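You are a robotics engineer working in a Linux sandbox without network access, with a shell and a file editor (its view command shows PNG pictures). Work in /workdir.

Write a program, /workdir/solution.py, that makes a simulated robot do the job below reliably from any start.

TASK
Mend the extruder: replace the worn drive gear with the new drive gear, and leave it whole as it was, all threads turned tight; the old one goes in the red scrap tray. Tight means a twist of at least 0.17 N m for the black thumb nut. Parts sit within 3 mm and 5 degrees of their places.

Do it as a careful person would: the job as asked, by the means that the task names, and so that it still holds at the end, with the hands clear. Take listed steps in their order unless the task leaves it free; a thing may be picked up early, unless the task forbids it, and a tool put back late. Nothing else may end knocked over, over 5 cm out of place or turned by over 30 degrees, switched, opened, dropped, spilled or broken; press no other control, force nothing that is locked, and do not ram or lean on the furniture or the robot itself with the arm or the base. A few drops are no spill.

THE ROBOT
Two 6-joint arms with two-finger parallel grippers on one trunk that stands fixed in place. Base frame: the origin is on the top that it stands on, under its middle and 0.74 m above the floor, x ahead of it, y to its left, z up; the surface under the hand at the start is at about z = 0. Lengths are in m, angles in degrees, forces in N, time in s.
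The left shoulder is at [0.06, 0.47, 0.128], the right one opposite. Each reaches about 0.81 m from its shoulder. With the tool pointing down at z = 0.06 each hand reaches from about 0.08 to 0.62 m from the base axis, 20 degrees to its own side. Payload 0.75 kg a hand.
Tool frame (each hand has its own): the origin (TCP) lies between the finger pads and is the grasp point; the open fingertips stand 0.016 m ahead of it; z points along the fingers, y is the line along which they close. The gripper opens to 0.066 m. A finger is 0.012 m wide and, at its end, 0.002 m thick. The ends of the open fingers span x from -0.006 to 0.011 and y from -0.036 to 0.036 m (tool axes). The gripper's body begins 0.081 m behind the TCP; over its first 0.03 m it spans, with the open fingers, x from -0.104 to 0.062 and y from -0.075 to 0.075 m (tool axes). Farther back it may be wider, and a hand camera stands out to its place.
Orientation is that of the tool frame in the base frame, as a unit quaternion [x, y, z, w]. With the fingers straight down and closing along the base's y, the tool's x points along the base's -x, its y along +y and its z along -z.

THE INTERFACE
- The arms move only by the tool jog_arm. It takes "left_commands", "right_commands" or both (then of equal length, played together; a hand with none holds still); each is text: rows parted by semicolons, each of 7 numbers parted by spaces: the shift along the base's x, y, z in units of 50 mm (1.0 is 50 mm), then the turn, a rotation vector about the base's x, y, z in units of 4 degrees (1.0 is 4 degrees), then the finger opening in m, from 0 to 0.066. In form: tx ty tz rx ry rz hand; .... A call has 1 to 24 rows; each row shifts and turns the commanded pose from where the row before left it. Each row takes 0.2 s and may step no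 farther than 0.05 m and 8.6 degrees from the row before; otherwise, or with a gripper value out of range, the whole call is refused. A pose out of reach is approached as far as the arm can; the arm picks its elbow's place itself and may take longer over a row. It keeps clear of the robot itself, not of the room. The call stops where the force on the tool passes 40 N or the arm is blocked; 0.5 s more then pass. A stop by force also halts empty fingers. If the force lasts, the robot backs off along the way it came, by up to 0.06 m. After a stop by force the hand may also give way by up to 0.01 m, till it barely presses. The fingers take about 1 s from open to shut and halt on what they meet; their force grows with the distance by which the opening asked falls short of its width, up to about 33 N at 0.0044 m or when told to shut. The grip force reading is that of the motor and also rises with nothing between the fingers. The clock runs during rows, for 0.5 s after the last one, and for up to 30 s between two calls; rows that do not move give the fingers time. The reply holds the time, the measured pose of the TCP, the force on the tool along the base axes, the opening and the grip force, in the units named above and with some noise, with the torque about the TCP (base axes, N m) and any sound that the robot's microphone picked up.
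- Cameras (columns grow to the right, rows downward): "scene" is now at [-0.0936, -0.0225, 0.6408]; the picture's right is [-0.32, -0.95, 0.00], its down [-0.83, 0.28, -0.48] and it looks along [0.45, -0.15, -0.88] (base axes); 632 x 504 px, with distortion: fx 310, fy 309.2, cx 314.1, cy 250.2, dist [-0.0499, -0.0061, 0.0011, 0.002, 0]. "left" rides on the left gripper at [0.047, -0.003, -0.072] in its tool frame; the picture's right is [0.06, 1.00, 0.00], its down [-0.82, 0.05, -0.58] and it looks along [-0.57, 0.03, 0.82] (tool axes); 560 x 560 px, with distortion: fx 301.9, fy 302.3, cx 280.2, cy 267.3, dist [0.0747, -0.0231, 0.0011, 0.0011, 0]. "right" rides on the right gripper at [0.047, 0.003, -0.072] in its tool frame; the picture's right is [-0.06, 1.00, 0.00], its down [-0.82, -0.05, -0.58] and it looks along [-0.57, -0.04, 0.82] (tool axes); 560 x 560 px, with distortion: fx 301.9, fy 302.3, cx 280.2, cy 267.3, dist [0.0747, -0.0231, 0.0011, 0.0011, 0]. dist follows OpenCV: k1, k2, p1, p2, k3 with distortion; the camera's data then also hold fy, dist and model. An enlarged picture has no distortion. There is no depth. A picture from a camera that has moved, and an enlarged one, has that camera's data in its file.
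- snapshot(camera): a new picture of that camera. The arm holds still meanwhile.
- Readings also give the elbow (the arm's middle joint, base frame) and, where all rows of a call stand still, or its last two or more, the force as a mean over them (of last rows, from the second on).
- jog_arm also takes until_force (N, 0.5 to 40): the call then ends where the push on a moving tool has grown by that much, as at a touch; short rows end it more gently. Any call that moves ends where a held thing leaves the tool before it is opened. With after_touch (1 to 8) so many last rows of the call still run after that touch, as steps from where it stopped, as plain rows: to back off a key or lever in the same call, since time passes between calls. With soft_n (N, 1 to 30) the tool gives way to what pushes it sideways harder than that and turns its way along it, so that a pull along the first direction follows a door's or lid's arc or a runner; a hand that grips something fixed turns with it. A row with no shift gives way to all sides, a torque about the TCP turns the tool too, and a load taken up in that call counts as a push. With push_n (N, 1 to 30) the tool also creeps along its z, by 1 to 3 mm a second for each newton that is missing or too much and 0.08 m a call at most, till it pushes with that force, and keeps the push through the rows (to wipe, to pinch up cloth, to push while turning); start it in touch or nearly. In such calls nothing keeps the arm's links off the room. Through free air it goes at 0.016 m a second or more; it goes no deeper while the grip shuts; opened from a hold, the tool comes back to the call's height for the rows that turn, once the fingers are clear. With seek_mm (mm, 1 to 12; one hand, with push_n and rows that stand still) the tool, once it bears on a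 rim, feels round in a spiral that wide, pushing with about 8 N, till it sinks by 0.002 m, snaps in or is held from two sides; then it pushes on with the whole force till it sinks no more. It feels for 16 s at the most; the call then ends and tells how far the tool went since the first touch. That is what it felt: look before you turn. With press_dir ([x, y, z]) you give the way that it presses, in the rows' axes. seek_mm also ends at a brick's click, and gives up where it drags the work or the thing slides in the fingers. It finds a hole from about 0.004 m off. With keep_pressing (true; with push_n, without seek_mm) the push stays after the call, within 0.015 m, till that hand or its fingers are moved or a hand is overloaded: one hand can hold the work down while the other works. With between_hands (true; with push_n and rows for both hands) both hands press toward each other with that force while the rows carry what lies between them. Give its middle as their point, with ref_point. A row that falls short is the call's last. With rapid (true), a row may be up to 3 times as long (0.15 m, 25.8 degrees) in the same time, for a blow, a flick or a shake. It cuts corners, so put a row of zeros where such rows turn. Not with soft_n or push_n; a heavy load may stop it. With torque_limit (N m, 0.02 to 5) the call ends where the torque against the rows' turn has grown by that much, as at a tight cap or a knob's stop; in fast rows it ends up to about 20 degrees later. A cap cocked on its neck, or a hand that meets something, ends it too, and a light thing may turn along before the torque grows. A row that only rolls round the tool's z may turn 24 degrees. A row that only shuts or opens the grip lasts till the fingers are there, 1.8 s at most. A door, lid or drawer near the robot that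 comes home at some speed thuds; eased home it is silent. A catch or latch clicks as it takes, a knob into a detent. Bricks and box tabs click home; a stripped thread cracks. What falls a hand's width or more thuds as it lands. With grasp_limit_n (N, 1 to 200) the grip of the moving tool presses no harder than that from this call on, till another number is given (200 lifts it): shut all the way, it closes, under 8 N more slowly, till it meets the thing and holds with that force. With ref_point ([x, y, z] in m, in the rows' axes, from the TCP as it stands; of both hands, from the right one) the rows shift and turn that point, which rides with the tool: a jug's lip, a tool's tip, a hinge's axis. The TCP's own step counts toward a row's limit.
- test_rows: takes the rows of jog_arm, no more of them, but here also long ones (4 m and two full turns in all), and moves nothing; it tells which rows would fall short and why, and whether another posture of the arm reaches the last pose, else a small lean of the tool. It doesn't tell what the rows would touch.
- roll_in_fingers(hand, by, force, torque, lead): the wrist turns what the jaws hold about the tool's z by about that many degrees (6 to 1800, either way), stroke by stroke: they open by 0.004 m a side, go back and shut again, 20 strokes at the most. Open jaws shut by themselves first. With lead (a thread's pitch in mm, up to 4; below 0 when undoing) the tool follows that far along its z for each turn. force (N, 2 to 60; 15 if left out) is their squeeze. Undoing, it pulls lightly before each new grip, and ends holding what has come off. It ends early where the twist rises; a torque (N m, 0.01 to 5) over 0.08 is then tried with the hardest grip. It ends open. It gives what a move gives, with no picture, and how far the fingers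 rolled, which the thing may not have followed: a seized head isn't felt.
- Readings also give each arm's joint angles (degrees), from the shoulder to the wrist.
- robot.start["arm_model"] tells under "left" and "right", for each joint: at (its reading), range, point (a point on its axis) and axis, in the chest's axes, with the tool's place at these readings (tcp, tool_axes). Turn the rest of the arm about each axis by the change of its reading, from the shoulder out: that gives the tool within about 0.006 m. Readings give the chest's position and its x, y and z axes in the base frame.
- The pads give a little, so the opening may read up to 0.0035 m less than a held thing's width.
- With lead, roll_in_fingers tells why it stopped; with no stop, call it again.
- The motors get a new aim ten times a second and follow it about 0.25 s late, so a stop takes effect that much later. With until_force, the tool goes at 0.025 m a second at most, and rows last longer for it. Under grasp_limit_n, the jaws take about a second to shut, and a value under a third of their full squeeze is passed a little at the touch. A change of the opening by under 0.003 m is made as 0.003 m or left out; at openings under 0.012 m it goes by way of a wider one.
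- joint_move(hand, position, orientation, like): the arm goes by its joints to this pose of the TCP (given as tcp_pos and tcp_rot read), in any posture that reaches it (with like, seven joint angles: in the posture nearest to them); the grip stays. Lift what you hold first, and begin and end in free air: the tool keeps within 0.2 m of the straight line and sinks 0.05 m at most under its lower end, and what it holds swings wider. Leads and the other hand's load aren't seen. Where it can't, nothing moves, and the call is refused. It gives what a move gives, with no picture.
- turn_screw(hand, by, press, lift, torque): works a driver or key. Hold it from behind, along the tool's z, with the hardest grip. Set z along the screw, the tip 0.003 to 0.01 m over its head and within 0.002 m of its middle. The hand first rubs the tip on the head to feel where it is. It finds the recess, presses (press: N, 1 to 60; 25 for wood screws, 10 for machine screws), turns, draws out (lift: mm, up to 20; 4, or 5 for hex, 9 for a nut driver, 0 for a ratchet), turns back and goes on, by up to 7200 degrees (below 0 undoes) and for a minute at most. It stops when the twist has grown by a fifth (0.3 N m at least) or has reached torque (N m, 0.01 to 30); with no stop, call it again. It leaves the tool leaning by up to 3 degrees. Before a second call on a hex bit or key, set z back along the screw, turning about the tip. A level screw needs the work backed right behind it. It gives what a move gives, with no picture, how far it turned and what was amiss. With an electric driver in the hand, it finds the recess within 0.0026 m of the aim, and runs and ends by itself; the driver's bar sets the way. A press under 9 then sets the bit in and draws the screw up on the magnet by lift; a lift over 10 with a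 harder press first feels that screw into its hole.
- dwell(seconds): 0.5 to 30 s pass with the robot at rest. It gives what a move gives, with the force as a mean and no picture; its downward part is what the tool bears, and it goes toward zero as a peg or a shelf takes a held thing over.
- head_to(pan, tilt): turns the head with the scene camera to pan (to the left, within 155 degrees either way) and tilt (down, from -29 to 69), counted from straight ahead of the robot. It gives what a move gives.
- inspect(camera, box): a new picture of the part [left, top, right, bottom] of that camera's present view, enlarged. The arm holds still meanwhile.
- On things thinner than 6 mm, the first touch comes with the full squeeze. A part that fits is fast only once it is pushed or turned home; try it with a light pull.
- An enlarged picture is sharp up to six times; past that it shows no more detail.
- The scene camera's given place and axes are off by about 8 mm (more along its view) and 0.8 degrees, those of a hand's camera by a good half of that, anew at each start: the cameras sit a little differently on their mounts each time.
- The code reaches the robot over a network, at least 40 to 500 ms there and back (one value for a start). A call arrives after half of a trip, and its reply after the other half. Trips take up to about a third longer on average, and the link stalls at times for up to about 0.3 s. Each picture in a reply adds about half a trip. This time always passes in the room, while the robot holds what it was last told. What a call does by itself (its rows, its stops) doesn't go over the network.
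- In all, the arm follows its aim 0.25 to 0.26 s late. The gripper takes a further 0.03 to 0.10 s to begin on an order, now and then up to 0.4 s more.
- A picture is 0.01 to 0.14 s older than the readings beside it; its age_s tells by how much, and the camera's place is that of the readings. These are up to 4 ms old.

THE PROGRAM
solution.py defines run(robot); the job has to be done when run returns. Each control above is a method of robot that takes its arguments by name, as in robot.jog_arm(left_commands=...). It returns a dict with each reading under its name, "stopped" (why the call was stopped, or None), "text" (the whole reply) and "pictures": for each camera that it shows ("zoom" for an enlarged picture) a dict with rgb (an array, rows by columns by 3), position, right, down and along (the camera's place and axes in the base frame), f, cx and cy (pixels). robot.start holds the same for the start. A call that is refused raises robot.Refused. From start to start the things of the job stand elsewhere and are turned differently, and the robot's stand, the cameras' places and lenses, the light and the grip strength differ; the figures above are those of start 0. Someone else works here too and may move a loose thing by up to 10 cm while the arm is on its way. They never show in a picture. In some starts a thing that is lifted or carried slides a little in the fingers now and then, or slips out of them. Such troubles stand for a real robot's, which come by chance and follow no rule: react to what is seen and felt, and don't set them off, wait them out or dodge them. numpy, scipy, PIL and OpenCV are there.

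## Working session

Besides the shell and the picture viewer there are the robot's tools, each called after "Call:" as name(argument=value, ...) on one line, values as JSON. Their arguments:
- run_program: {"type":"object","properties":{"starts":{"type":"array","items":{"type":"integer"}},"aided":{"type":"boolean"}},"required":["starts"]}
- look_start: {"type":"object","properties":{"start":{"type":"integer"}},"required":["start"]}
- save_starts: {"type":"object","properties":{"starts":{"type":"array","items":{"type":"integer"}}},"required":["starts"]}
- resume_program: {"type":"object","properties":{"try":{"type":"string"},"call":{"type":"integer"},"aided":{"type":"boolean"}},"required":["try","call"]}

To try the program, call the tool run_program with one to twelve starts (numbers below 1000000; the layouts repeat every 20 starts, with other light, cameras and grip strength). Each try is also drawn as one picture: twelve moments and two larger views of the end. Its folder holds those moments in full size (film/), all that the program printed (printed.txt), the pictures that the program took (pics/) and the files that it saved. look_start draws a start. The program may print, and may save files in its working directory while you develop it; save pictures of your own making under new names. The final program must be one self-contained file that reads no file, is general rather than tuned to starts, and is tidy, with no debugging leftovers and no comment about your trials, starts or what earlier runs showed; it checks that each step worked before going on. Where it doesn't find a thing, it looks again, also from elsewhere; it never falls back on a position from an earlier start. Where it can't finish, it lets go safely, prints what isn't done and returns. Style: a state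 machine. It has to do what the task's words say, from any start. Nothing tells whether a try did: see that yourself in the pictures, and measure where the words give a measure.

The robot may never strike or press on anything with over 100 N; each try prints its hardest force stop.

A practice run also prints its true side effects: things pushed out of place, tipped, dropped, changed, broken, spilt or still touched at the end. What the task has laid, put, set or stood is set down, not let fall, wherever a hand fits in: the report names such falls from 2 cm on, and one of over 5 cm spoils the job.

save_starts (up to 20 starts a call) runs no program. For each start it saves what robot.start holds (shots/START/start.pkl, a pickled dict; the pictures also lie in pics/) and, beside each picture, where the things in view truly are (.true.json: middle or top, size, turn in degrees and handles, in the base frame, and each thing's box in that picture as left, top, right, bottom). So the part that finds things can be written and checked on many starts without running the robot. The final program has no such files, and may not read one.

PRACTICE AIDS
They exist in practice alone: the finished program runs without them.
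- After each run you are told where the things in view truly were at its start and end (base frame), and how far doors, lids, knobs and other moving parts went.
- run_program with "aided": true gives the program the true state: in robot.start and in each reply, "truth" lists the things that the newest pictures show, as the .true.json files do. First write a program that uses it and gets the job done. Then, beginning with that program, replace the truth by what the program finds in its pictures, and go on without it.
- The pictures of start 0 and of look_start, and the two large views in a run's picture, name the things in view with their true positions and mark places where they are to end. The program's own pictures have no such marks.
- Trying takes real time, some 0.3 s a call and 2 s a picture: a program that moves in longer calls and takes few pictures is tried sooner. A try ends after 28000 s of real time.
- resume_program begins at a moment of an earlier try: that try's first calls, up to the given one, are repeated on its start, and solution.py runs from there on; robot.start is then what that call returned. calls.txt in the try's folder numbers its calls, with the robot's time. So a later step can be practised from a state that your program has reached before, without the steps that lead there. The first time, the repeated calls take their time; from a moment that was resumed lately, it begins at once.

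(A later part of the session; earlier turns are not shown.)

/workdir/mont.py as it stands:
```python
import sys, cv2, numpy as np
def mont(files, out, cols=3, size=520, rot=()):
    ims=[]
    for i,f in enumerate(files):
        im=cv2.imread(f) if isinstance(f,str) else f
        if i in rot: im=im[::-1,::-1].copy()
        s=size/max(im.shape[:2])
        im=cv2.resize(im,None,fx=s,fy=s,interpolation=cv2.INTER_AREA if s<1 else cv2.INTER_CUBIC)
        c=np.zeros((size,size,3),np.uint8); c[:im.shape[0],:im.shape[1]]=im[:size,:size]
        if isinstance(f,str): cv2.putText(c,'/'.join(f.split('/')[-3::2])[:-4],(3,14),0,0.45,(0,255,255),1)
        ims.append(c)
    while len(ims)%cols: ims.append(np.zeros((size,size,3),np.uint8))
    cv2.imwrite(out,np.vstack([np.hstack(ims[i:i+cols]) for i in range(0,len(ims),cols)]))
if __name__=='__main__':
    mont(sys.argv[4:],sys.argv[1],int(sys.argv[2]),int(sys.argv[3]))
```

```bash
cd /workdir && ls runs | tail -8 && ls runs/036_start3 | head -30 && cat runs/036_start3/log.txt | grep -v '     mv' | cut -c1-210 | head -230
```

```text
033_start1
034_start1
035_start1
035_start5
036_start0
036_start1
036_start3
036_start5
calls.txt
film
film.png
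log.txt
moves.pkl
pics
printed.txt
snap_0000.pkl
snap_0004.pkl
snap_0094.pkl
snap_0116.pkl
snap_0150.pkl
snap_0189.pkl
snap_0226.pkl
snap_0254.pkl
snap_0329.pkl
solution.py
v0007_body.jpg
v0009_body.jpg
v0011_body.jpg
v0014_body.jpg
v0016_body.jpg
v0018_body.jpg
v0021_body.jpg
v0028_body.jpg
v0038_body.jpg
v0045_body.jpg
v0051_body.jpg
v0058_body.jpg
v0065_body.jpg
   0     0 == survey
   3     6 SAID ['taken']
   4     6  scene [ 198.54   33.92    0.   -148.37    0.  ] ([0.206, 0.026, 0.051], -148.0, 0)
   4     6 == unscrew_nut
   6    12  cal left 0.52 [ 198.54   33.92    0.   -148.37    0.  ] [ 0.    0.    0.    0.    0.    0.    0.17  0.43 -6.52 -0.02 -0.09 -0.01]
   7    12  locate 0.69 [17.53 -1.33 -1.4   1.53 -2.66 -2.48]
   7    12  cal left 0.56 [ 203.35   27.43    0.   -148.94    0.  ] [-0.18 -0.38  0.24  2.95 -0.48  1.54  0.25  0.49 -6.48  0.04 -0.14 -0.05]
   9    18  locate 0.79 [-0.53 -0.48 -1.51 -0.03  1.52 -0.07]
   9    18  cal left 0.66 [ 207.71   26.45    0.   -149.79    0.  ] [-0.45 -0.41  0.21  2.49 -0.93  0.42 -0.61  1.14 -6.92  0.43  0.36 -0.03]
  11    23  locate 0.73 [ 0.46  0.33 -0.11 -0.47 -0.69  0.31]
  11    23  cal left 0.87 [ 204.61   27.15    0.   -149.05    0.  ] [-0.02 -0.63  0.5   2.33 -0.97  1.55 -1.09  1.35 -7.14  0.6   0.59 -0.05]
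  14    29  locate 0.78 [ 0.04 -0.45  0.07  0.1   0.12 -0.13]
  14    29  cal left 0.84 [ 204.99   26.41    0.   -149.08    0.  ] [-0.02 -0.53  0.36  2.3  -0.96  1.55 -1.13  1.46 -7.1   0.64  0.58 -0.06]
  16    34  locate 0.81 [-0.22 -0.24  0.78  0.28  0.14  0.01]
  16    34  part thumb nut 0.67 [-0.14 -0.02  0.26  0.08 -0.01  7.45] ([0.186, 0.014, 0.096], -148.0, 0)
  16    34  part thumb nut 0.67 [-0.14  0.02 -1.64  0.09 -0.    7.43] ([0.186, 0.014, 0.096], -148.0, 0)
  16    34  part thumb nut 0.66 [-0.15  0.06 -3.49  0.1  -0.01  7.19] ([0.186, 0.014, 0.096], -148.0, 0)
  16    34  part thumb nut 0.66 [-0.13  0.06 -5.51  0.05  0.09 -6.86] ([0.186, 0.014, 0.096], -148.0, 0)
  16    34  part thumb nut 0.35 [-0.02  0.11 -4.39 -0.02  0.01 -6.96] ([0.186, 0.014, 0.096], -148.0, 0)
  16    34  height thumb nut 0.36
  18    37  locate 0.82 [ 0.54  0.3   0.27  0.12 -0.2   0.05]
  21    41  locate 0.83 [-0.12 -0.33  0.32  0.08 -0.07 -0.08]
  21    41  part thumb nut 0.65 [-0.15  0.17 -0.57 -0.22 -0.26  7.16] ([0.186, 0.014, 0.096], -148.0, 0)
  21    41  height thumb nut -0.21
  23    43    settle [ 0.05 -0.72 -0.  ]
  24    44  grip 22.70 0 [ 1.24  0.   21.69] [ 205.38   26.8     1.38 -149.09    0.49] ([0.206, 0.026, 0.051], -149.0, 0)
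  25    48    spin 300.00 roll 150.20 F [ 0.4  0.1 -4.8] tw -0.04 w 22.70
  28    53  locate 0.83 [-0.46  0.02 -0.26 -0.06  0.09 -0.25]
  28    53  part thumb nut 0.69 [-0.13  0.08 -0.18 -0.08 -0.09 -9.23] ([0.186, 0.014, 0.096], 150.0, 0)
  28    53  height thumb nut 0.65
  33    60    settle [0.14 0.56 1.16]
  34    61  grip 23.70 0.65 [ 0.04  0.   20.63] [ 204.8    26.75    1.12 -149.34    0.42] ([0.206, 0.026, 0.051], -149.0, 0)
  35    65    spin 300.00 roll 149.69 F [-1.8 10.  -2.4] tw -0.04 w 23.40
  38    70  locate 0.82 [-0.03  0.31  0.01  0.09 -0.04  0.01]
  38    70  part thumb nut 0.67 [-0.13  0.1  -0.   -0.15 -0.17  1.91] ([0.186, 0.014, 0.097], 86.0, 0)
  38    70  height thumb nut 1.48
  40    72    settle [ 0.15  0.01 -1.03]
  41    73  grip 23.70 1.48 [ 0.79  0.   22.48] [ 204.82   27.17    1.13 -149.33    0.51] ([0.206, 0.026, 0.051], -149.0, 0)
  42    77    spin 300.00 roll 149.59 F [ 1.6  0.5 -0.2] tw -0.08 w 23.70
  45    82  locate 0.82 [ 0.29  0.01  0.18 -0.04 -0.03  0.04]
  45    82  part thumb nut 0.64 [-0.12  0.07  0.   -0.12 -0.1   0.92] ([0.186, 0.014, 0.098], 25.0, 0)
  45    82  height thumb nut 2.31
  46    84    settle [ 0.45 -0.44 -0.52]
  47    85  grip 23.00 2.31 [ 1.15  0.   20.74] [ 205.16   27.14    1.31 -149.28    0.48] ([0.206, 0.026, 0.051], -149.0, 0)
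  48    88    spin 300.00 roll 149.90 F [  2.9 -10.1   1.6] tw -0.03 w 23.00
  51    94  locate 0.83 [ 0.07 -0.18 -0.16 -0.05  0.05  0.01]
  51    94  part thumb nut 0.63 [-0.14  0.06  0.01 -0.09 -0.1   3.21] ([0.186, 0.014, 0.099], -33.0, 0)
  51    94  height thumb nut 3.16
  53    96    settle [-0.06  0.25 -0.41]
  54    98  grip 23.40 3.16 [-0.01  0.   22.1 ] [ 205.16   26.89    1.15 -149.28    0.42] ([0.206, 0.026, 0.051], -149.0, 0)
  55   101    spin 300.00 roll 149.90 F [-2.5  8.2  0.1] tw -0.02 w 23.40
  58   106  locate 0.82 [-0.06 -0.1   0.15  0.   -0.01 -0.01]
  58   106  part thumb nut 0.64 [-0.17  0.09 -0.05 -0.11 -0.1   1.74] ([0.186, 0.014, 0.1], -95.0, 0)
  58   106  height thumb nut 3.93
  60   109    settle [ 0.13  0.27 -0.91]
  61   110  grip 23.70 3.93 [ 0.11  0.   22.49] [ 205.12   26.8     1.3  -149.29    0.43] ([0.206, 0.026, 0.051], -149.0, 0)
  62   114    spin 300.00 roll 149.81 F [-2.2  7.  -1.2] tw -0.08 w 23.70
  65   119  locate 0.82 [-0.11  0.13  0.1   0.02 -0.05 -0.04]
  65   119  part thumb nut 0.61 [-0.14  0.07  0.05 -0.09 -0.08 -0.12] ([0.186, 0.014, 0.101], -156.0, 0)
  65   119  height thumb nut 4.81
  67   122    settle [ 0.48  0.42 -1.01]
  68   123  grip 23.00 4.81 [ 0.13  0.   22.62] [ 205.08   26.95    1.4  -149.33    0.46] ([0.206, 0.026, 0.051], -149.0, 0)
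  69   127    spin 300.00 roll 149.91 F [ 0.5 -2.7  0.3] tw -0.01 w 23.00
  72   132  locate 0.82 [-0.18  0.06 -0.36  0.01  0.1   0.02]
  72   132  part thumb nut 0.63 [-0.17  0.07  0.01 -0.08 -0.1   2.33] ([0.186, 0.014, 0.101], 146.0, 0)
  72   132  height thumb nut 5.65
  74   134    settle [-0.14  0.21 -1.81]
  75   136  grip 23.40 5.65 [ 0.22  0.   23.23] [ 204.76   27.03    1.04 -149.31    0.45] ([0.206, 0.026, 0.051], -149.0, 0)
  76   139    spin 300.00 roll 149.60 F [ 0.4  2.4 -0.1] tw -0.02 w 23.40
  79   142  locate 0.75 [ 0.44  0.12 -0.35 -0.02 -0.25 -0.04]
  79   142  part thumb nut 0.61 [-0.18  0.25 -0.11 -0.06  0.06  0.52] ([0.185, 0.014, 0.102], 84.0, 0)
  79   142  height thumb nut 6.38
  81   145    settle [-0.02  0.6   0.51]
  82   146  grip 23.40 6.38 [ 3.04  0.   20.97] [ 205.55   27.12    0.69 -149.35    0.51] ([0.206, 0.026, 0.051], -149.0, 0)
  83   147    push [ 0.39 -0.62  1.54] F [-1.5  6.6 -8.6] tw 0.03 w 23.40
  84   148    push [ 0.5  -0.35  3.15] F [-2.4  4.8 -7.6] tw 0.00 w 23.40
  85   150    push [ 0.14 -0.89  2.66] F [-1.8  7.5 -7.3] tw 0.03 w 23.40
  86   150  part thumb nut 0.63 [-0.11  0.13 -0.21 -1.42  0.32  0.03] ([0.186, 0.015, 0.115], 84.0, 1)
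  86   150  held 0.63 [ 2.94  0.14 21.18] [-0.02 -0.01 -1.  ] w 23.40
  86   150  spot [0.38 0.18 0.  ]
  89   156  part thumb nut 0.68 [-0.04  0.03 -0.11 -0.11  0.09 -2.99] ([0.38, 0.185, 0.024], 111.0, 1)
  89   156  held 0.68 [ 2.91  0.17 21.29] [-0.02 -0.01 -1.  ] w 23.00
  91   158    push [ 0.35 -2.03  0.49] F [-8.7  7.4  3.2] tw -0.03 w 23.00
  92   160    push [-0.2  -1.37 -2.11] F [ 9.7 -7.6  5.8] tw 0.02 w 23.00
  94   163 == lift_cover
  98   176  locate 0.82 [-0.51 -0.37  0.14 -0.22  0.39  0.07]
 100   180  locate 0.80 [ 0.1   0.11  0.6   0.11 -0.2   0.09]
 101   182    settle [ 0.26  0.1  -0.52]
 102   183  shut cover 28.80 [13.53  0.   15.99] [ 73.44  25.82  79.39  -2.    76.48 -77.62]
 103   185    push [-0.44 -0.31  1.36] F [ 0.4  0.6 -9.4] tw -0.02 w 28.80
 104   187    push [-0.27  0.45  0.82] F [-3.3 11.4 -5.9] tw -0.04 w 28.80
 105   188    push [ 0.17 -0.43  0.96] F [ 0.5  0.5 -8.6] tw -0.01 w 28.80
 106   190    push [ 0.52  0.12 -0.71] F [-3.8 12.6 -6.2] tw -0.02 w 28.80
 107   190  part cover 0.78 [ 0.12 -0.02  0.19  0.14 -0.3  -0.15] ([0.206, 0.027, 0.119], -149.0, 1)
 107   190  held 0.78 [13.62  0.07 15.8 ] [-0.01 -0.01 -1.  ] w 28.80
 107   190  spot [0.34 0.3  0.  ]
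 110   196  part cover 0.81 [-0.07 -0.13 -0.21 -0.21  0.05 -0.  ] ([0.339, 0.305, 0.025], -105.0, 1)
 110   196  held 0.81 [13.48  0.04 16.02] [-0.01 -0.01 -1.  ] w 28.80
 112   199    push [ 0.63  0.49 -0.25] F [10.2 -4.9 -0.2] tw 0.04 w 28.80
 113   200    push [ 1.05  0.99 -1.36] F [-13.9   9.1   7.8] tw 0.08 w 28.80
 114   201    push [ 0.97  0.99 -2.46] F [-12.4   5.7  11.3] tw 0.00 w 28.80
 116   204 == scrap_gear
 120   215  cal right 0.57 [ 204.88   26.69    0.   -149.19    0.  ] [ 0.    0.    0.    0.    0.    0.   -3.52 -3.57  5.19  0.09 -0.03  0.05]
 121   215  locate 0.73 [-2.59 -4.71 -2.93 -0.79  2.47  0.07]
 121   215  cal right 0.55 [ 205.92   26.34    0.   -148.85    0.  ] [ 0.98 -0.02 -0.15 -2.11 -0.91  0.62 -3.49 -3.45  5.2   0.17 -0.05  0.06]
 123   221  locate 0.74 [0.4  0.57 0.56 0.64 0.4  0.3 ]
 123   221  cal right 0.59 [ 206.39   24.37    0.   -147.98    0.  ] [ 0.89 -0.17  0.09 -2.07 -0.7  -0.28 -2.96 -3.56  5.42  0.17 -0.38  0.06]
 125   226  locate 0.65 [ 0.62 -0.59  0.61  0.75 -0.19 -0.27]
 125   226  cal right 0.89 [ 205.71   23.11    0.   -148.33    0.  ] [ 1.07 -0.2   0.12 -2.36 -0.44  0.25 -3.3  -3.78  5.36  0.01 -0.27  0.08]
 127   233  locate 0.72 [ 0.05  0.45  0.87 -0.4   0.34  0.07]
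 127   233  cal right 0.94 [ 206.2    24.79    0.   -148.34    0.  ] [ 1.1   0.   -0.12 -2.42 -0.55  0.34 -3.57 -3.63  5.29  0.06 -0.15  0.06]
 129   237  locate 0.73 [ 0.08 -0.02  0.46 -0.28 -0.01  0.  ]
 131   242  locate 0.72 [0.03 0.17 0.43 0.08 0.1  0.01]
 133   247    settle [-0.04  0.43 -1.45]
 134   248  shut worn gear 20.20 [ 3.8  0.  26.6] [  72.73   34.54   66.4     2.31   80.02 -138.  ]
 135   249    push [ 0.3  -0.19  2.54] F [-2.7 -8.7 -6. ] tw 0.00 w 20.20
 136   251    push [ 0.14 -0.75  1.75] F [ 2.9 10.2 -4.6] tw -0.01 w 20.20
 137   253    push [ 0.03 -0.36  2.29] F [ 1.3  5.3 -7.4] tw -0.01 w 20.20
 138   254    push [ 0.04 -0.56  2.33] F [ 0.8  2.4 -7.9] tw 0.02 w 20.20
 139   256    push [-0.09 -1.06  2.66] F [ 0.9  3.2 -7.4] tw 0.06 w 20.20
 140   256  part worn gear 0.76 [ -0.63  -0.35  -0.43   0.17  -0.37 -15.95] ([0.207, 0.027, 0.106], -149.0, 0)
 140   256  held 0.76 [ 3.08 -0.03 27.03] [-0.  0. -1.] w 20.20
 145   265  part worn gear 0.76 [ 0.08  0.17 -0.11  0.3  -0.16 -0.04] ([0.223, -0.181, 0.032], 60.0, 1)
 145   265  held 0.76 [ 2.89 -0.01 27.14] [ 0.  0. -1.] w 20.20
 147   268    push [0.44 1.47 1.  ] F [-2.7 -6.7  4.1] tw 0.12 w 20.20
 148   269    push [ 0.26  0.51 -2.84] F [5.  6.9 7.1] tw 0.00 w 20.20
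 150   272 == fit_gear
 154   282  locate 0.77 [-1.66  1.26 -0.42  0.54  0.12 -0.98]
 156   287  part new gear 0.91 [-0.62 -4.23 -1.52 -0.11  0.12 10.22] ([0.25, 0.196, 0.016], -100.0, 0)
 158   291    settle [ 0.48 -0.12  1.26]
 159   291  part new gear 0.96 [ 0.53  0.02  3.16  0.36  0.45 -1.22] ([0.25, 0.196, 0.016], -100.0, 0)
 161   293    settle [ 0.64 -0.18  0.74]
 162   294  shut new gear 20.80 [-2.69  0.   24.54] [ 46.26  23.74 101.76  12.14  80.35  24.  ]
 164   296  part new gear 0.91 [ 0.15  0.04 -1.07 -0.09  0.1   1.3 ] ([0.25, 0.196, 0.036], -100.0, 1)
 164   296  held 0.91 [-3.3   0.08 25.43] [ 0.46 -0.   -0.89] w 20.80
 167   302  locate 0.85 [-0.9  -0.22  0.22 -0.3   0.28 -0.13]
 169   303  locate 0.86 [ 0.28 -0.11 -0.11 -0.04 -0.    0.09]
 169   303  part new gear 0.92 [ 0.02  0.01  0.07  0.09 -0.01  0.01] ([0.206, 0.026, 0.105], -54.0, 1)
 169   303  held 0.92 [-3.28  0.08 25.36] [ 0.46 -0.   -0.89] w 20.80
 174   309    settle [-0.35 -0.79  0.17]
 175   311    push [ 0.16 -0.14 -0.85] F [ 1.5 -1.6  5.8] tw -0.08 w 20.80 off [-0.1   0.13 27.34 -0.06 -0.15  0.  ]
 176   313    push [ 0.1  -0.08 -0.58] F [  6.3 -11.2   2.6] tw -0.17 w 20.80 off [ 0.09 -0.02 23.87 -0.14 -0.4   0.  ]
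 176   313  ENGAGED new gear [ 0.09 -0.02 23.87 -0.14 -0.4   0.  ]
 177   315    push [ 0.09  0.18 -0.74] F [ 3.1 -2.7  0.2] tw -0.08 w 20.80 off [ 0.03 -0.15 19.58  0.09 -0.18 -0.  ]
 178   317    push [-0.29 -0.15 -0.39] F [ 4.3 -6.6  0.6] tw -0.11 w 20.80 off [ 0.56  0.03 14.92 -0.12 -0.46  0.  ]
 179   319    push [-0.33 -0.09 -1.45] F [ 4.5 -6.5  0.6] tw -0.20 w 20.80 off [ 0.58  0.02 11.32 -0.1  -0.44  0.  ]
 180   321    push [ 0.15  0.06 -2.29] F [ 3.  -3.5 -0.3] tw -0.06 w 20.80 off [-0.03 -0.14  8.6  -0.08 -0.15  0.  ]
 181   324    push [-0.49  0.17 -1.87] F [ 4.1 -6.3  1.9] tw -0.12 w 20.80 off [ 0.63 -0.17  5.44  0.06 -0.18 -0.  ]
 182   325    push [-0.1  -0.18 -0.39] F [ 5.5 -8.8  0.1] tw -0.10 w 20.80 off [ 0.35  0.06  0.8  -0.13 -0.39  0.  ]
 183   327    push [ 0.26 -0.2  -2.33] F [-1.6  3.7 -3.1] tw 0.14 w 20.80 off [-0.1   0.19 -0.21  0.08 -0.22 -0.  ]
 183   327  lowered new gear [-0.1   0.19 -0.21  0.08 -0.22 -0.  ]
 189   339  locate 0.68 [ 0.7   0.32 -0.26  0.29 -0.33 -0.04]
 189   339  part new gear 0.56 [-0.13 -0.01  0.57  0.04  0.02 -3.92] ([0.206, 0.026, 0.068], -52.0, 0)
 189   339  part new gear 0.56 [-0.16  0.04 -1.22  0.04  0.02 -3.92] ([0.206, 0.026, 0.068], -52.0, 0)
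 189   339  part new gear 0.57 [-0.18  0.1  -3.02  0.04  0.02 -3.91] ([0.206, 0.026, 0.068], -52.0, 0)
 189   339  height new gear 0.98
 189   339 == fit_cover
 191   340  locate 0.69 [ 0.15  0.1   0.07  0.05 -0.03 -0.01]
 193   345  part cover 0.89 [-0.04  0.53 -0.14  0.45 -0.01  0.01] ([0.339, 0.302, 0.005], -104.0, 0)
 197   351    settle [-0.23 -0.53 -0.39]
 198   351  part cover 0.82 [ 0.24 -0.33  0.27  0.19 -0.06  0.03] ([0.339, 0.302, 0.005], -104.0, 0)
 199   352    settle [ 0.31 -0.67 -0.15]
 200   354  shut cover 28.80 [13.17  0.   18.06] [ 33.78   9.3  121.75  -2.5   50.13 -72.9 ]
 202   355  part cover 0.80 [-0.12 -0.35 -0.01  0.05 -0.   -0.15] ([0.341, 0.302, 0.027], -105.0, 0)
 202   355  held 0.80 [12.8  -0.02 18.07] [-0.  0. -1.] w 28.80
 205   362  locate 0.95 [-0.05  0.09 -0.8   0.2  -0.27  0.04]
 207   364  locate 0.90 [ 0.18 -0.32  0.65 -0.07 -0.13 -0.07]
 208   364  part cover 0.80 [ 0.15  0.04  0.28  0.08 -0.23  0.04] ([0.206, 0.026, 0.104], -149.0, 1)
 208   364  held 0.80 [12.95  0.01 17.79] [-0.01  0.   -1.  ] w 28.80
 211   368    settle [-0.02  0.12 -0.03]
 212   369    push [-0.14  0.39 -1.88] F [  3.  -11.9   3.9] tw 0.00 w 28.80 off [ 0.18 -0.44 21.89 -0.04 -0.07 -0.2 ]
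 213   371    push [-0.18  0.56 -2.62] F [  3.6 -11.6   4.1] tw -0.02 w 28.80 off [ 0.23 -0.64 20.51 -0.15 -0.11 -0.2 ]
 214   372    push [-0.1   0.57 -2.89] F [ 3.2 -9.5  3.8] tw -0.01 w 28.80 off [ 0.16 -0.68 19.4  -0.21 -0.12 -0.21]
 215   374    push [-0.1   0.36 -2.78] F [  2.4 -10.5   4.4] tw -0.01 w 28.80 off [ 0.16 -0.48 18.18 -0.26 -0.14 -0.2 ]
 215   374  ENGAGED cover [ 0.16 -0.48 18.18 -0.26 -0.14 -0.2 ]
 216   376    push [ 0.06  0.5  -1.28] F [ 3.3 -7.6  2.4] tw -0.03 w 28.80 off [ 0.07 -0.81 14.46 -0.09 -0.08 -0.22]
 217   378    push [ 0.43  0.27 -1.8 ] F [-0.9  0.  -0.8] tw -0.01 w 28.80 off [-0.33 -0.6  11.24 -0.24 -0.03 -0.11]
 218   380    push [ 0.38  0.04 -1.76] F [ 1.9 -5.4  1.3] tw 0.04 w 28.80 off [-0.25 -0.42  7.99 -0.44 -0.18 -0.03]
 219   382    push [ 0.53  0.13 -0.94] F [ 0.8  0.4 -1.7] tw -0.05 w 28.80 off [-0.45 -0.45  3.9  -0.06  0.12 -0.34]
 220   384    push [ 0.57 -0.33 -2.31] F [ 2.8 -8.1  2.8] tw 0.05 w 28.80 off [-0.44 -0.06  1.18 -0.28 -0.02 -0.37]
 221   386    push [ 0.58 -0.47 -3.82] F [-1.7  6.1 -2.7] tw -0.02 w 28.80 off [-0.46  0.1   1.3  -0.23 -0.02 -0.27]
 221   386  lowered cover [-0.46  0.1   1.3  -0.23 -0.02 -0.27]
 226   394  locate 0.77 [-0.45  0.38  0.21 -0.34  0.38 -0.1 ]
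 226   394  part cover 0.81 [-0.13  0.12  0.32  0.36  0.18 -0.09] ([0.206, 0.026, 0.084], -149.0, 0)
 226   394  part cover 0.81 [-0.13  0.13 -1.66  0.36  0.18 -0.09] ([0.206, 0.026, 0.084], -149.0, 0)
 226   394  part cover 0.81 [-0.13  0.13 -3.64  0.37  0.18 -0.09] ([0.206, 0.026, 0.084], -149.0, 0)
 226   394  height cover 0.36
 226   394 == fit_nut
 228   395  locate 0.77 [ 0.22 -0.02 -0.03  0.01 -0.   -0.01]
 230   400  part thumb nut 0.77 [ 0.9   0.12  1.15 -0.05  0.16  0.06] ([0.382, 0.184, 0.007], 110.0, 0)
 234   406    settle [-0.14 -0.68  1.02]
 235   406  part thumb nut 0.72 [ 0.33 -0.75  0.32  0.06  0.06 -0.08] ([0.382, 0.184, 0.007], 110.0, 0)
 236   407    settle [ 0.28 -0.31  0.72]
 237   408  shut thumb nut 23.00 [-0.82  0.   20.52] [ 53.22  34.92  83.91 -25.39  79.79 -47.9 ]
 239   410  part thumb nut 0.78 [-0.05 -0.03 -0.01  0.21  0.43 -0.1 ] ([0.382, 0.185, 0.025], 110.0, 0)
 239   410  held 0.78 [-0.87 -0.04 20.51] [ 0.47  0.01 -0.88] w 23.00
 242   418  locate 0.88 [-0.32 -0.31 -0.17 -0.2   0.3   0.25]
 244   420  locate 0.87 [-0.11  0.31  0.1   0.01  0.04 -0.03]
 244   420  part thumb nut 0.82 [-0.13  0.07 -0.9   0.41  0.94 -0.72] ([0.185, 0.015, 0.109], -126.0, 1)
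 244   420  held 0.82 [-1.19  0.04 21.36] [ 0.45 -0.   -0.89] w 23.00
 246   423    settle [-0.03 -0.13  0.74]
 247   424    push [ 0.11  0.17 -0.64] F [  6.  -11.8   3.5] tw -0.11 w 23.00 off [ 0.08 -0.23 10.57 -0.15 -0.54  0.  ]
 248   426    push [ 0.01  0.25 -2.2 ] F [-4.2  7.1  4.4] tw 0.18 w 23.00 off [ 0.11 -0.33  8.73 -0.14 -0.34  0.  ]
 248   426  ENGAGED thumb nut [ 0.11 -0.33  8.73 -0.14 -0.34  0.  ]
 249   428    push [ 0.12  0.01 -4.21] F [ 10.1 -12.6   9.7] tw -0.18 w 23.00 off [ 0.13 -0.39  8.66 -0.49 -0.51  0.  ]
 249   428  lowered thumb nut [ 0.13 -0.39  8.66 -0.49 -0.51  0.  ]
 254   437  locate 0.79 [ 0.26  0.38  0.25  0.07 -0.41 -0.1 ]
 254   437  part thumb nut 0.65 [ 0.13 -0.16  2.22  0.   -0.04  1.64] ([0.186, 0.014, 0.102], -125.0, 0)
 254   437  part thumb nut 0.65 [ 0.15 -0.16  0.24  0.   -0.05  1.51] ([0.186, 0.014, 0.102], -125.0, 0)
 254   437  part thumb nut 0.65 [ 0.13 -0.11 -1.6   0.01 -0.04  1.58] ([0.186, 0.014, 0.102], -125.0, 0)
 254   437  height thumb nut 7.24
 254   437 == tighten_nut
 256   439  locate 0.81 [ 0.06 -0.19 -0.1  -0.05 -0.03 -0.02]
 256   439  part thumb nut 0.34 [ 0.12  0.04 -1.55 -0.    0.04  1.72] ([0.186, 0.014, 0.102], -125.0, 0)
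 256   439  part thumb nut 0.28 [-0.03  0.04 -0.59 -0.01  0.04 -1.64] ([0.186, 0.014, 0.102], -125.0, 0)
 256   439  part thumb nut 0.65 [ 0.16 -0.19  3.13 -0.   -0.04  1.6 ] ([0.186, 0.014, 0.102], -125.0, 0)
 256   439  part thumb nut 0.66 [ 0.14 -0.14  1.32  0.01 -0.04  1.28] ([0.186, 0.014, 0.102], -125.0, 0)
 256   439  part thumb nut 0.65 [ 0.14 -0.1  -0.57  0.   -0.04  1.59] ([0.186, 0.014, 0.102], -125.0, 0)
 256   439  height thumb nut 7.32
 258   441  locate 0.81 [ 0.17  0.19  0.34  0.13 -0.24  0.  ]
 261   445  locate 0.71 [ 0.1  -0.01 -0.07  0.09 -0.21 -0.13]
 261   445  part thumb nut 0.61 [  0.4   -0.04  -1.56  -0.1    0.02 -13.68] ([0.186, 0.014, 0.102], -125.0, 0)
 261   445  height thumb nut 5.76
 263   448    settle [-0.24  0.06 -0.59]
 264   449  grip 23.70 5.76 [ 0.83  0.   22.14] [ 205.56   27.04    0.79 -149.57    0.48] ([0.206, 0.026, 0.051], -149.0, 0)
 265   450    push [ 0.27 -0.09 -2.03] F [ 1.3 -1.2  0.1] tw 0.01 w 23.70
 266   454    spin -300.00 roll -149.51 F [-4.9 14.8 -2.8] tw 0.06 w 23.70
 269   459  locate 0.71 [-1.02  0.65  0.1   0.08  0.06 -0.94]
 269   459  part thumb nut 0.61 [  0.44  -0.01   0.03  -0.04  -0.01 -13.96] ([0.185, 0.015, 0.101], -66.0, 0)
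 269   459  height thumb nut 4.95
```

```bash
cd /workdir && nproc && free -g && cat shots/3/pics/*scene*.true.json | head -80; ls shots/3 shots/3/pics
```

```text
2
               total        used        free      shared  buff/cache   available
Mem:               3           0           3           0           0           3
Swap:              0           0           0
{"time_s": 0.0, "things": [{"name": "extruder", "centre": [0.206, 0.026, 0.051], "size": [0.13, 0.1, 0.102], "yaw": -148.0, "tilt": 0, "foot_top_z": [0.0, 0.102], "box": [216, 253, 300, 334]}, {"name": "new drive gear", "centre": [0.25, 0.196, 0.016], "size": [0.022, 0.021, 0.02], "yaw": -100.0, "tilt": 0, "foot_top_z": [0.006, 0.026], "box": [158, 278, 171, 291]}, {"name": "extruder cover", "centre": [0.206, 0.026, 0.084], "size": [0.068, 0.03, 0.01], "yaw": -148.0, "tilt": 0, "foot_top_z": [0.079, 0.089], "box": [232, 255, 271, 293]}, {"name": "black thumb nut", "centre": [0.186, 0.014, 0.096], "size": [0.025, 0.024, 0.014], "yaw": -148.0, "tilt": 0, "foot_top_z": [0.089, 0.103], "box": [252, 272, 267, 287]}, {"name": "scrap", "top": [0.224, -0.176, 0.004], "size": [0.104, 0.104], "yaw": -67.0}, {"name": "extruder leaflet", "centre": [0.458, -0.099, 0.133], "size": [0.42, 0.193, 0.265], "yaw": -88.0, "tilt": 0, "foot_top_z": [0.0, 0.265], "box": [170, 47, 400, 236]}, {"name": "blue parts tray", "centre": [0.25, 0.196, 0.006], "size": [0.1, 0.1, 0.011], "yaw": -100.0, "tilt": 0, "foot_top_z": [0.0, 0.011], "box": [136, 263, 197, 314]}, {"name": "red scrap tray", "centre": [0.224, -0.176, 0.013], "size": [0.11, 0.11, 0.025], "yaw": -67.0, "tilt": 0, "foot_top_z": [0.0, 0.025], "box": [320, 228, 397, 299]}, {"name": "teal refill coil", "centre": [0.45, 0.42, 0.018], "size": [0.124, 0.124, 0.036], "yaw":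 -172.0, "tilt": 0, "foot_top_z": [0.0, 0.036], "box": [27, 193, 94, 250]}]}shots/3:
pics
start.pkl

shots/3/pics:
000_left.json
000_left.png
000_left.true.json
000_right.json
000_right.png
000_right.true.json
000_scene.json
000_scene.png
000_scene.true.json
```

```bash
cd /workdir && cat runs/036_start3/log.txt | grep -v '     mv' | cut -c1-200 | tail -n +231 | grep -v locate | head -120; cat runs/036_start3/printed.txt
```

```text
 270   461    settle [-0.05  0.32 -1.04]
 271   462  grip 22.70 4.95 [ 0.34  0.   22.55] [ 204.46   27.8     0.89 -150.52    0.47] ([0.205, 0.027, 0.051], -150.0, 0)
 272   463    push [-0.03  0.02 -1.75] F [-2.   7.9 -0.3] tw -0.03 w 22.70
 273   467    spin -300.00 roll -149.41 F [-2.3  6.2  0.8] tw 0.05 w 22.70
 276   472  part thumb nut 0.63 [  0.45  -0.02  -0.02  -0.08   0.01 -12.86] ([0.184, 0.015, 0.1], -5.0, 0)
 276   472  height thumb nut 4.10
 278   475    settle [ 0.41  0.6  -1.12]
 279   476  grip 23.40 4.10 [ 0.42  0.   22.51] [ 204.28   28.02    0.81 -150.94    0.5 ] ([0.205, 0.027, 0.051], -150.0, 0)
 280   477    push [ 0.   0.  -1.8] F [ 0.9 -5.1  2.6] tw 0.03 w 23.40
 281   481    spin -300.00 roll -149.40 F [-4.7 18.1 -3.1] tw 0.04 w 23.40
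 284   486  part thumb nut 0.64 [ 0.44 -0.06  0.1  -0.15  0.02 -7.43] ([0.183, 0.016, 0.099], 59.0, 0)
 284   486  height thumb nut 3.37
 285   488    settle [ 0.07  0.78 -1.59]
 286   488  grip 23.70 3.37 [ 0.05  0.   23.32] [ 203.04   28.62    0.82 -151.91    0.46] ([0.204, 0.028, 0.051], -151.0, 0)
 287   490    push [ 0.02 -0.06 -1.78] F [  2.5 -10.8   8.1] tw 0.04 w 23.70
 288   494    spin -300.00 roll -149.31 F [-1.8  8.1  0.4] tw 0.02 w 23.70
 291   499  part thumb nut 0.61 [ 0.44 -0.1  -0.   -0.13 -0.04 -5.2 ] ([0.182, 0.017, 0.098], 121.0, 0)
 291   499  height thumb nut 2.53
 292   500    settle [ 0.01 -0.06  0.35]
 293   501  grip 23.40 2.53 [ 0.54  0.   21.8 ] [ 202.71   28.73    0.86 -152.47    0.47] ([0.203, 0.028, 0.051], -152.0, 0)
 294   502    push [-0.02 -0.01 -1.72] F [ 1.1 -4.   1.8] tw 0.00 w 23.40
 295   507    spin -300.00 roll -148.81 F [-0.7  3.4  0.2] tw 0.06 w 23.00
 298   512  part thumb nut 0.64 [ 0.47 -0.15  0.09 -0.17 -0.03 -6.02] ([0.181, 0.018, 0.097], 179.0, 0)
 298   512  height thumb nut 1.79
 299   513    settle [0.62 0.48 0.72]
 300   514  grip 23.00 1.79 [ 0.6   0.   21.22] [ 201.53   29.23    0.88 -153.4     0.41] ([0.202, 0.029, 0.051], -153.0, 0)
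 301   516    push [ 0.03  0.01 -1.81] F [-0.1  0.1 -0.1] tw -0.04 w 23.00
 303   525    spin -300.00 roll -148.30 F [-3.2  6.7 -0.8] tw 0.06 w 22.70
 306   530  part thumb nut 0.61 [ 0.41 -0.16  0.02 -0.21 -0.01  2.94] ([0.179, 0.019, 0.097], -114.0, 0)
 306   530  height thumb nut 0.97
 309   536    settle [ 0.13 -0.17  1.39]
 310   537  grip 23.40 0.97 [ 1.35  0.   19.91] [ 199.97   30.6     0.71 -155.23    0.46] ([0.201, 0.03, 0.051], -154.0, 0)
 311   538    push [ 0.   0.  -1.8] F [ 2.  -9.1  4.2] tw 0.02 w 23.40
 313   549    spin -300.00 roll -149.10 F [-4.4 15.1 -1.2] tw 0.08 w 22.70
 316   554  part thumb nut 0.60 [  0.47  -0.13   0.05  -0.08  -0.01 -13.3 ] ([0.176, 0.022, 0.096], -42.0, 0)
 316   554  height thumb nut 0.19
 318   558    settle [-0.07 -0.5   0.78]
 319   559  grip 23.70 0.19 [ 1.47  0.   21.09] [ 197.78   32.66    0.48 -157.77    0.51] ([0.198, 0.032, 0.051], -157.0, 0)
 320   560    push [ 0.04 -0.05 -1.7 ] F [ 1.6 -9.7  3.9] tw -0.01 w 23.70
 321   566 STOP stopped in row 17 (left hand): the torque grew by the amount asked; the commanded pose is now the measured one
 321   566    spin -300.00 roll 25.61 F [-1.1  9.   0.3] tw -0.21 w 22.70
 324   569  part thumb nut 0.56 [ 0.19 -0.24  1.07  0.03  0.03 -4.92] ([0.176, 0.023, 0.096], -155.0, 0)
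 324   569  height thumb nut 1.06
 324   569    settle [ 0.32 -0.39  1.79]
 325   570  grip 23.40 1.06 [ 0.52  0.   19.83] [ 197.95   32.63    0.56 -158.08    0.58] ([0.198, 0.032, 0.051], -158.0, 0)
 326   571    spin -4 roll 52.50 F [-2.5  3.1 -0.1] tw 0.24 w 23.40
 327   572    spin -4 roll 48.98 F [-1.6  1.6 -0.4] tw 0.36 w 23.40
 328   573    spin -4 roll 45.19 F [-2.3  2.1  0.1] tw 0.42 w 23.40
 329   574 == check
 332   578  part cover 0.72 [-0.1   0.11  0.23  0.38  0.2   0.  ] ([0.197, 0.033, 0.084], -158.0, 0)
 332   578  part cover 0.72 [-0.1   0.11 -1.74  0.38  0.21  0.  ] ([0.197, 0.033, 0.084], -158.0, 0)
 332   578  height cover 0.26
 332   578  part thumb nut 0.64 [ 0.3  -0.21  0.89 -0.04 -0.05  0.34] ([0.176, 0.023, 0.096], -165.0, 0)
 332   578  part thumb nut 0.64 [ 0.3  -0.18 -1.01 -0.03 -0.04  0.33] ([0.176, 0.023, 0.096], -165.0, 0)
 332   578  height thumb nut 0.89
0 survey
4 unscrew_nut
solution.py:346: RuntimeWarning: divide by zero encountered in scalar divide
  r = int(min(reach * MM / distance * view.f, 240) / k) + 1
94 lift_cover
116 scrap_gear
150 fit_gear
189 fit_cover
226 fit_nut
254 tighten_nut
twist on the nut: 0.42 N m
329 check
the extruder is mended
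calls 333 pics 68 cpu 21
```

View /workdir/runs/036_start3/film.png

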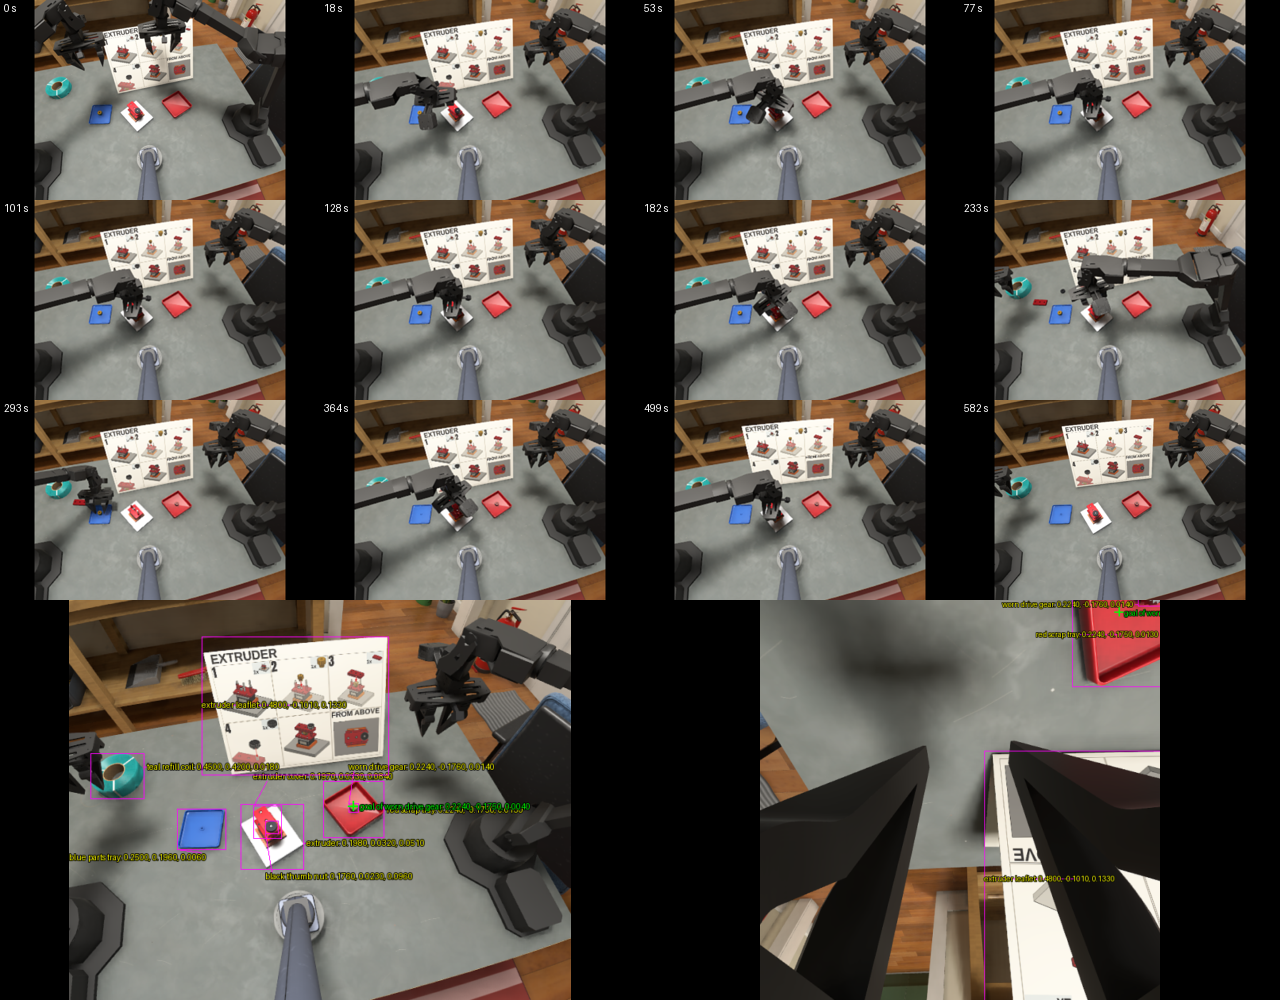

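```bash
cd /workdir && sed -n '/ 7[0-9] /,$p' runs/036_start0/log.txt | grep -v '     mv' | cut -c1-200 | tail -30; python3 mont.py tmp/m.png 4 470 shots/{0,2,6,9,11,12,13,14,16,19,5,1}/pics/000_scene.png
```

```text
 128   264    push [ 0.4  -0.02  5.66] F [-3.1 -4.1 -7.8] tw -0.04 w 29.00
 129   265    push [0.27 0.12 5.09] F [-3.1 -5.2 -7.4] tw 0.01 w 29.00
 130   267    push [0.32 0.11 3.52] F [-4.7 -8.4 -6.3] tw 0.00 w 29.00
 131   269    push [ 0.06 -0.23  3.39] F [ 4.9  9.5 -4.2] tw -0.02 w 29.00
 132   272    push [0.55 0.53 5.15] F [-4.5 -7.7 -7.3] tw -0.05 w 29.00
 133   273    push [0.27 0.48 1.62] F [ -5.8 -11.1  -6.9] tw 0.03 w 29.00
 134   273  part cover 0.78 [ 0.06 -0.11  0.59 -0.52  0.14 -0.14] ([0.325, -0.005, 0.116], -99.0, 1)
 134   273  held 0.78 [-6.6  -0.08 14.6 ] [-0.01 -0.   -1.  ] w 29.00
 134   273  spot [ 0.34 -0.32  0.  ]
 137   280  part cover 0.86 [-0.01 -0.    0.1  -0.1   0.11  0.02] ([0.335, -0.322, 0.027], -134.0, 1)
 137   280  held 0.86 [-6.59 -0.08 14.49] [-0.02 -0.   -1.  ] w 29.00
 139   285    push [ 1.44 -0.05 -0.58] F [1.5 0.6 5.3] tw -0.05 w 29.00
 140   286    push [ 1.23 -0.04 -2.4 ] F [-7.9 -4.7  9.6] tw -0.11 w 29.00
 142   290 == scrap_gear
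 145   297  locate 0.64 [ 0.37 -0.11 -0.07 -0.16  0.24  0.02]
 148   309  locate 0.64 [-0.33  0.32  0.61 -0.38  0.24 -0.1 ]
 152   319    settle [ 0.4  -0.69  0.74]
 153   320  shut worn gear 20.70 [ 4.64  0.   24.64] [ 61.32  40.81  56.15  -3.51  84.35 148.98]
 154   322    push [-0.13 -0.67 -4.61] F [ -8.7 -16.6  -5.3] tw 0.06 w 20.70
 155   324    push [-0.93 -2.36 -6.06] F [ 1.4  3.4 -1.9] tw -0.08 w 20.70
 156   326    push [-0.81 -2.57 -6.57] F [-4.4 -6.4 -7.4] tw -0.02 w 20.70
 157   326  part worn gear 0.78 [-0.07 -1.25 -0.48  0.42 -0.21 -5.88] ([0.327, -0.002, 0.116], -100.0, 1)
 157   326  held 0.78 [ 3.41 -0.09 25.15] [-0.03  0.   -1.  ] w 20.70
 162   338  part worn gear 0.81 [ 0.09  0.17 -0.12  0.25 -0.06  0.1 ] ([0.269, -0.193, 0.034], 40.0, 1)
 162   338  held 0.81 [ 3.22 -0.05 25.28] [-0.02 -0.   -1.  ] w 20.70
 164   342    push [1.29 0.88 0.25] F [-3.6 -7.3  2.4] tw -0.03 w 20.70
 165   343    push [ 0.27 -0.43 -0.88] F [-1.4 -2.9  4. ] tw -0.01 w 20.70
 166   345    push [ 0.28 -0.51 -2.42] F [-3.2 -5.1  7.3] tw -0.07 w 20.70
 168   349 == fit_gear
 172   360 SETBACK the left camera does not see its fingers
```

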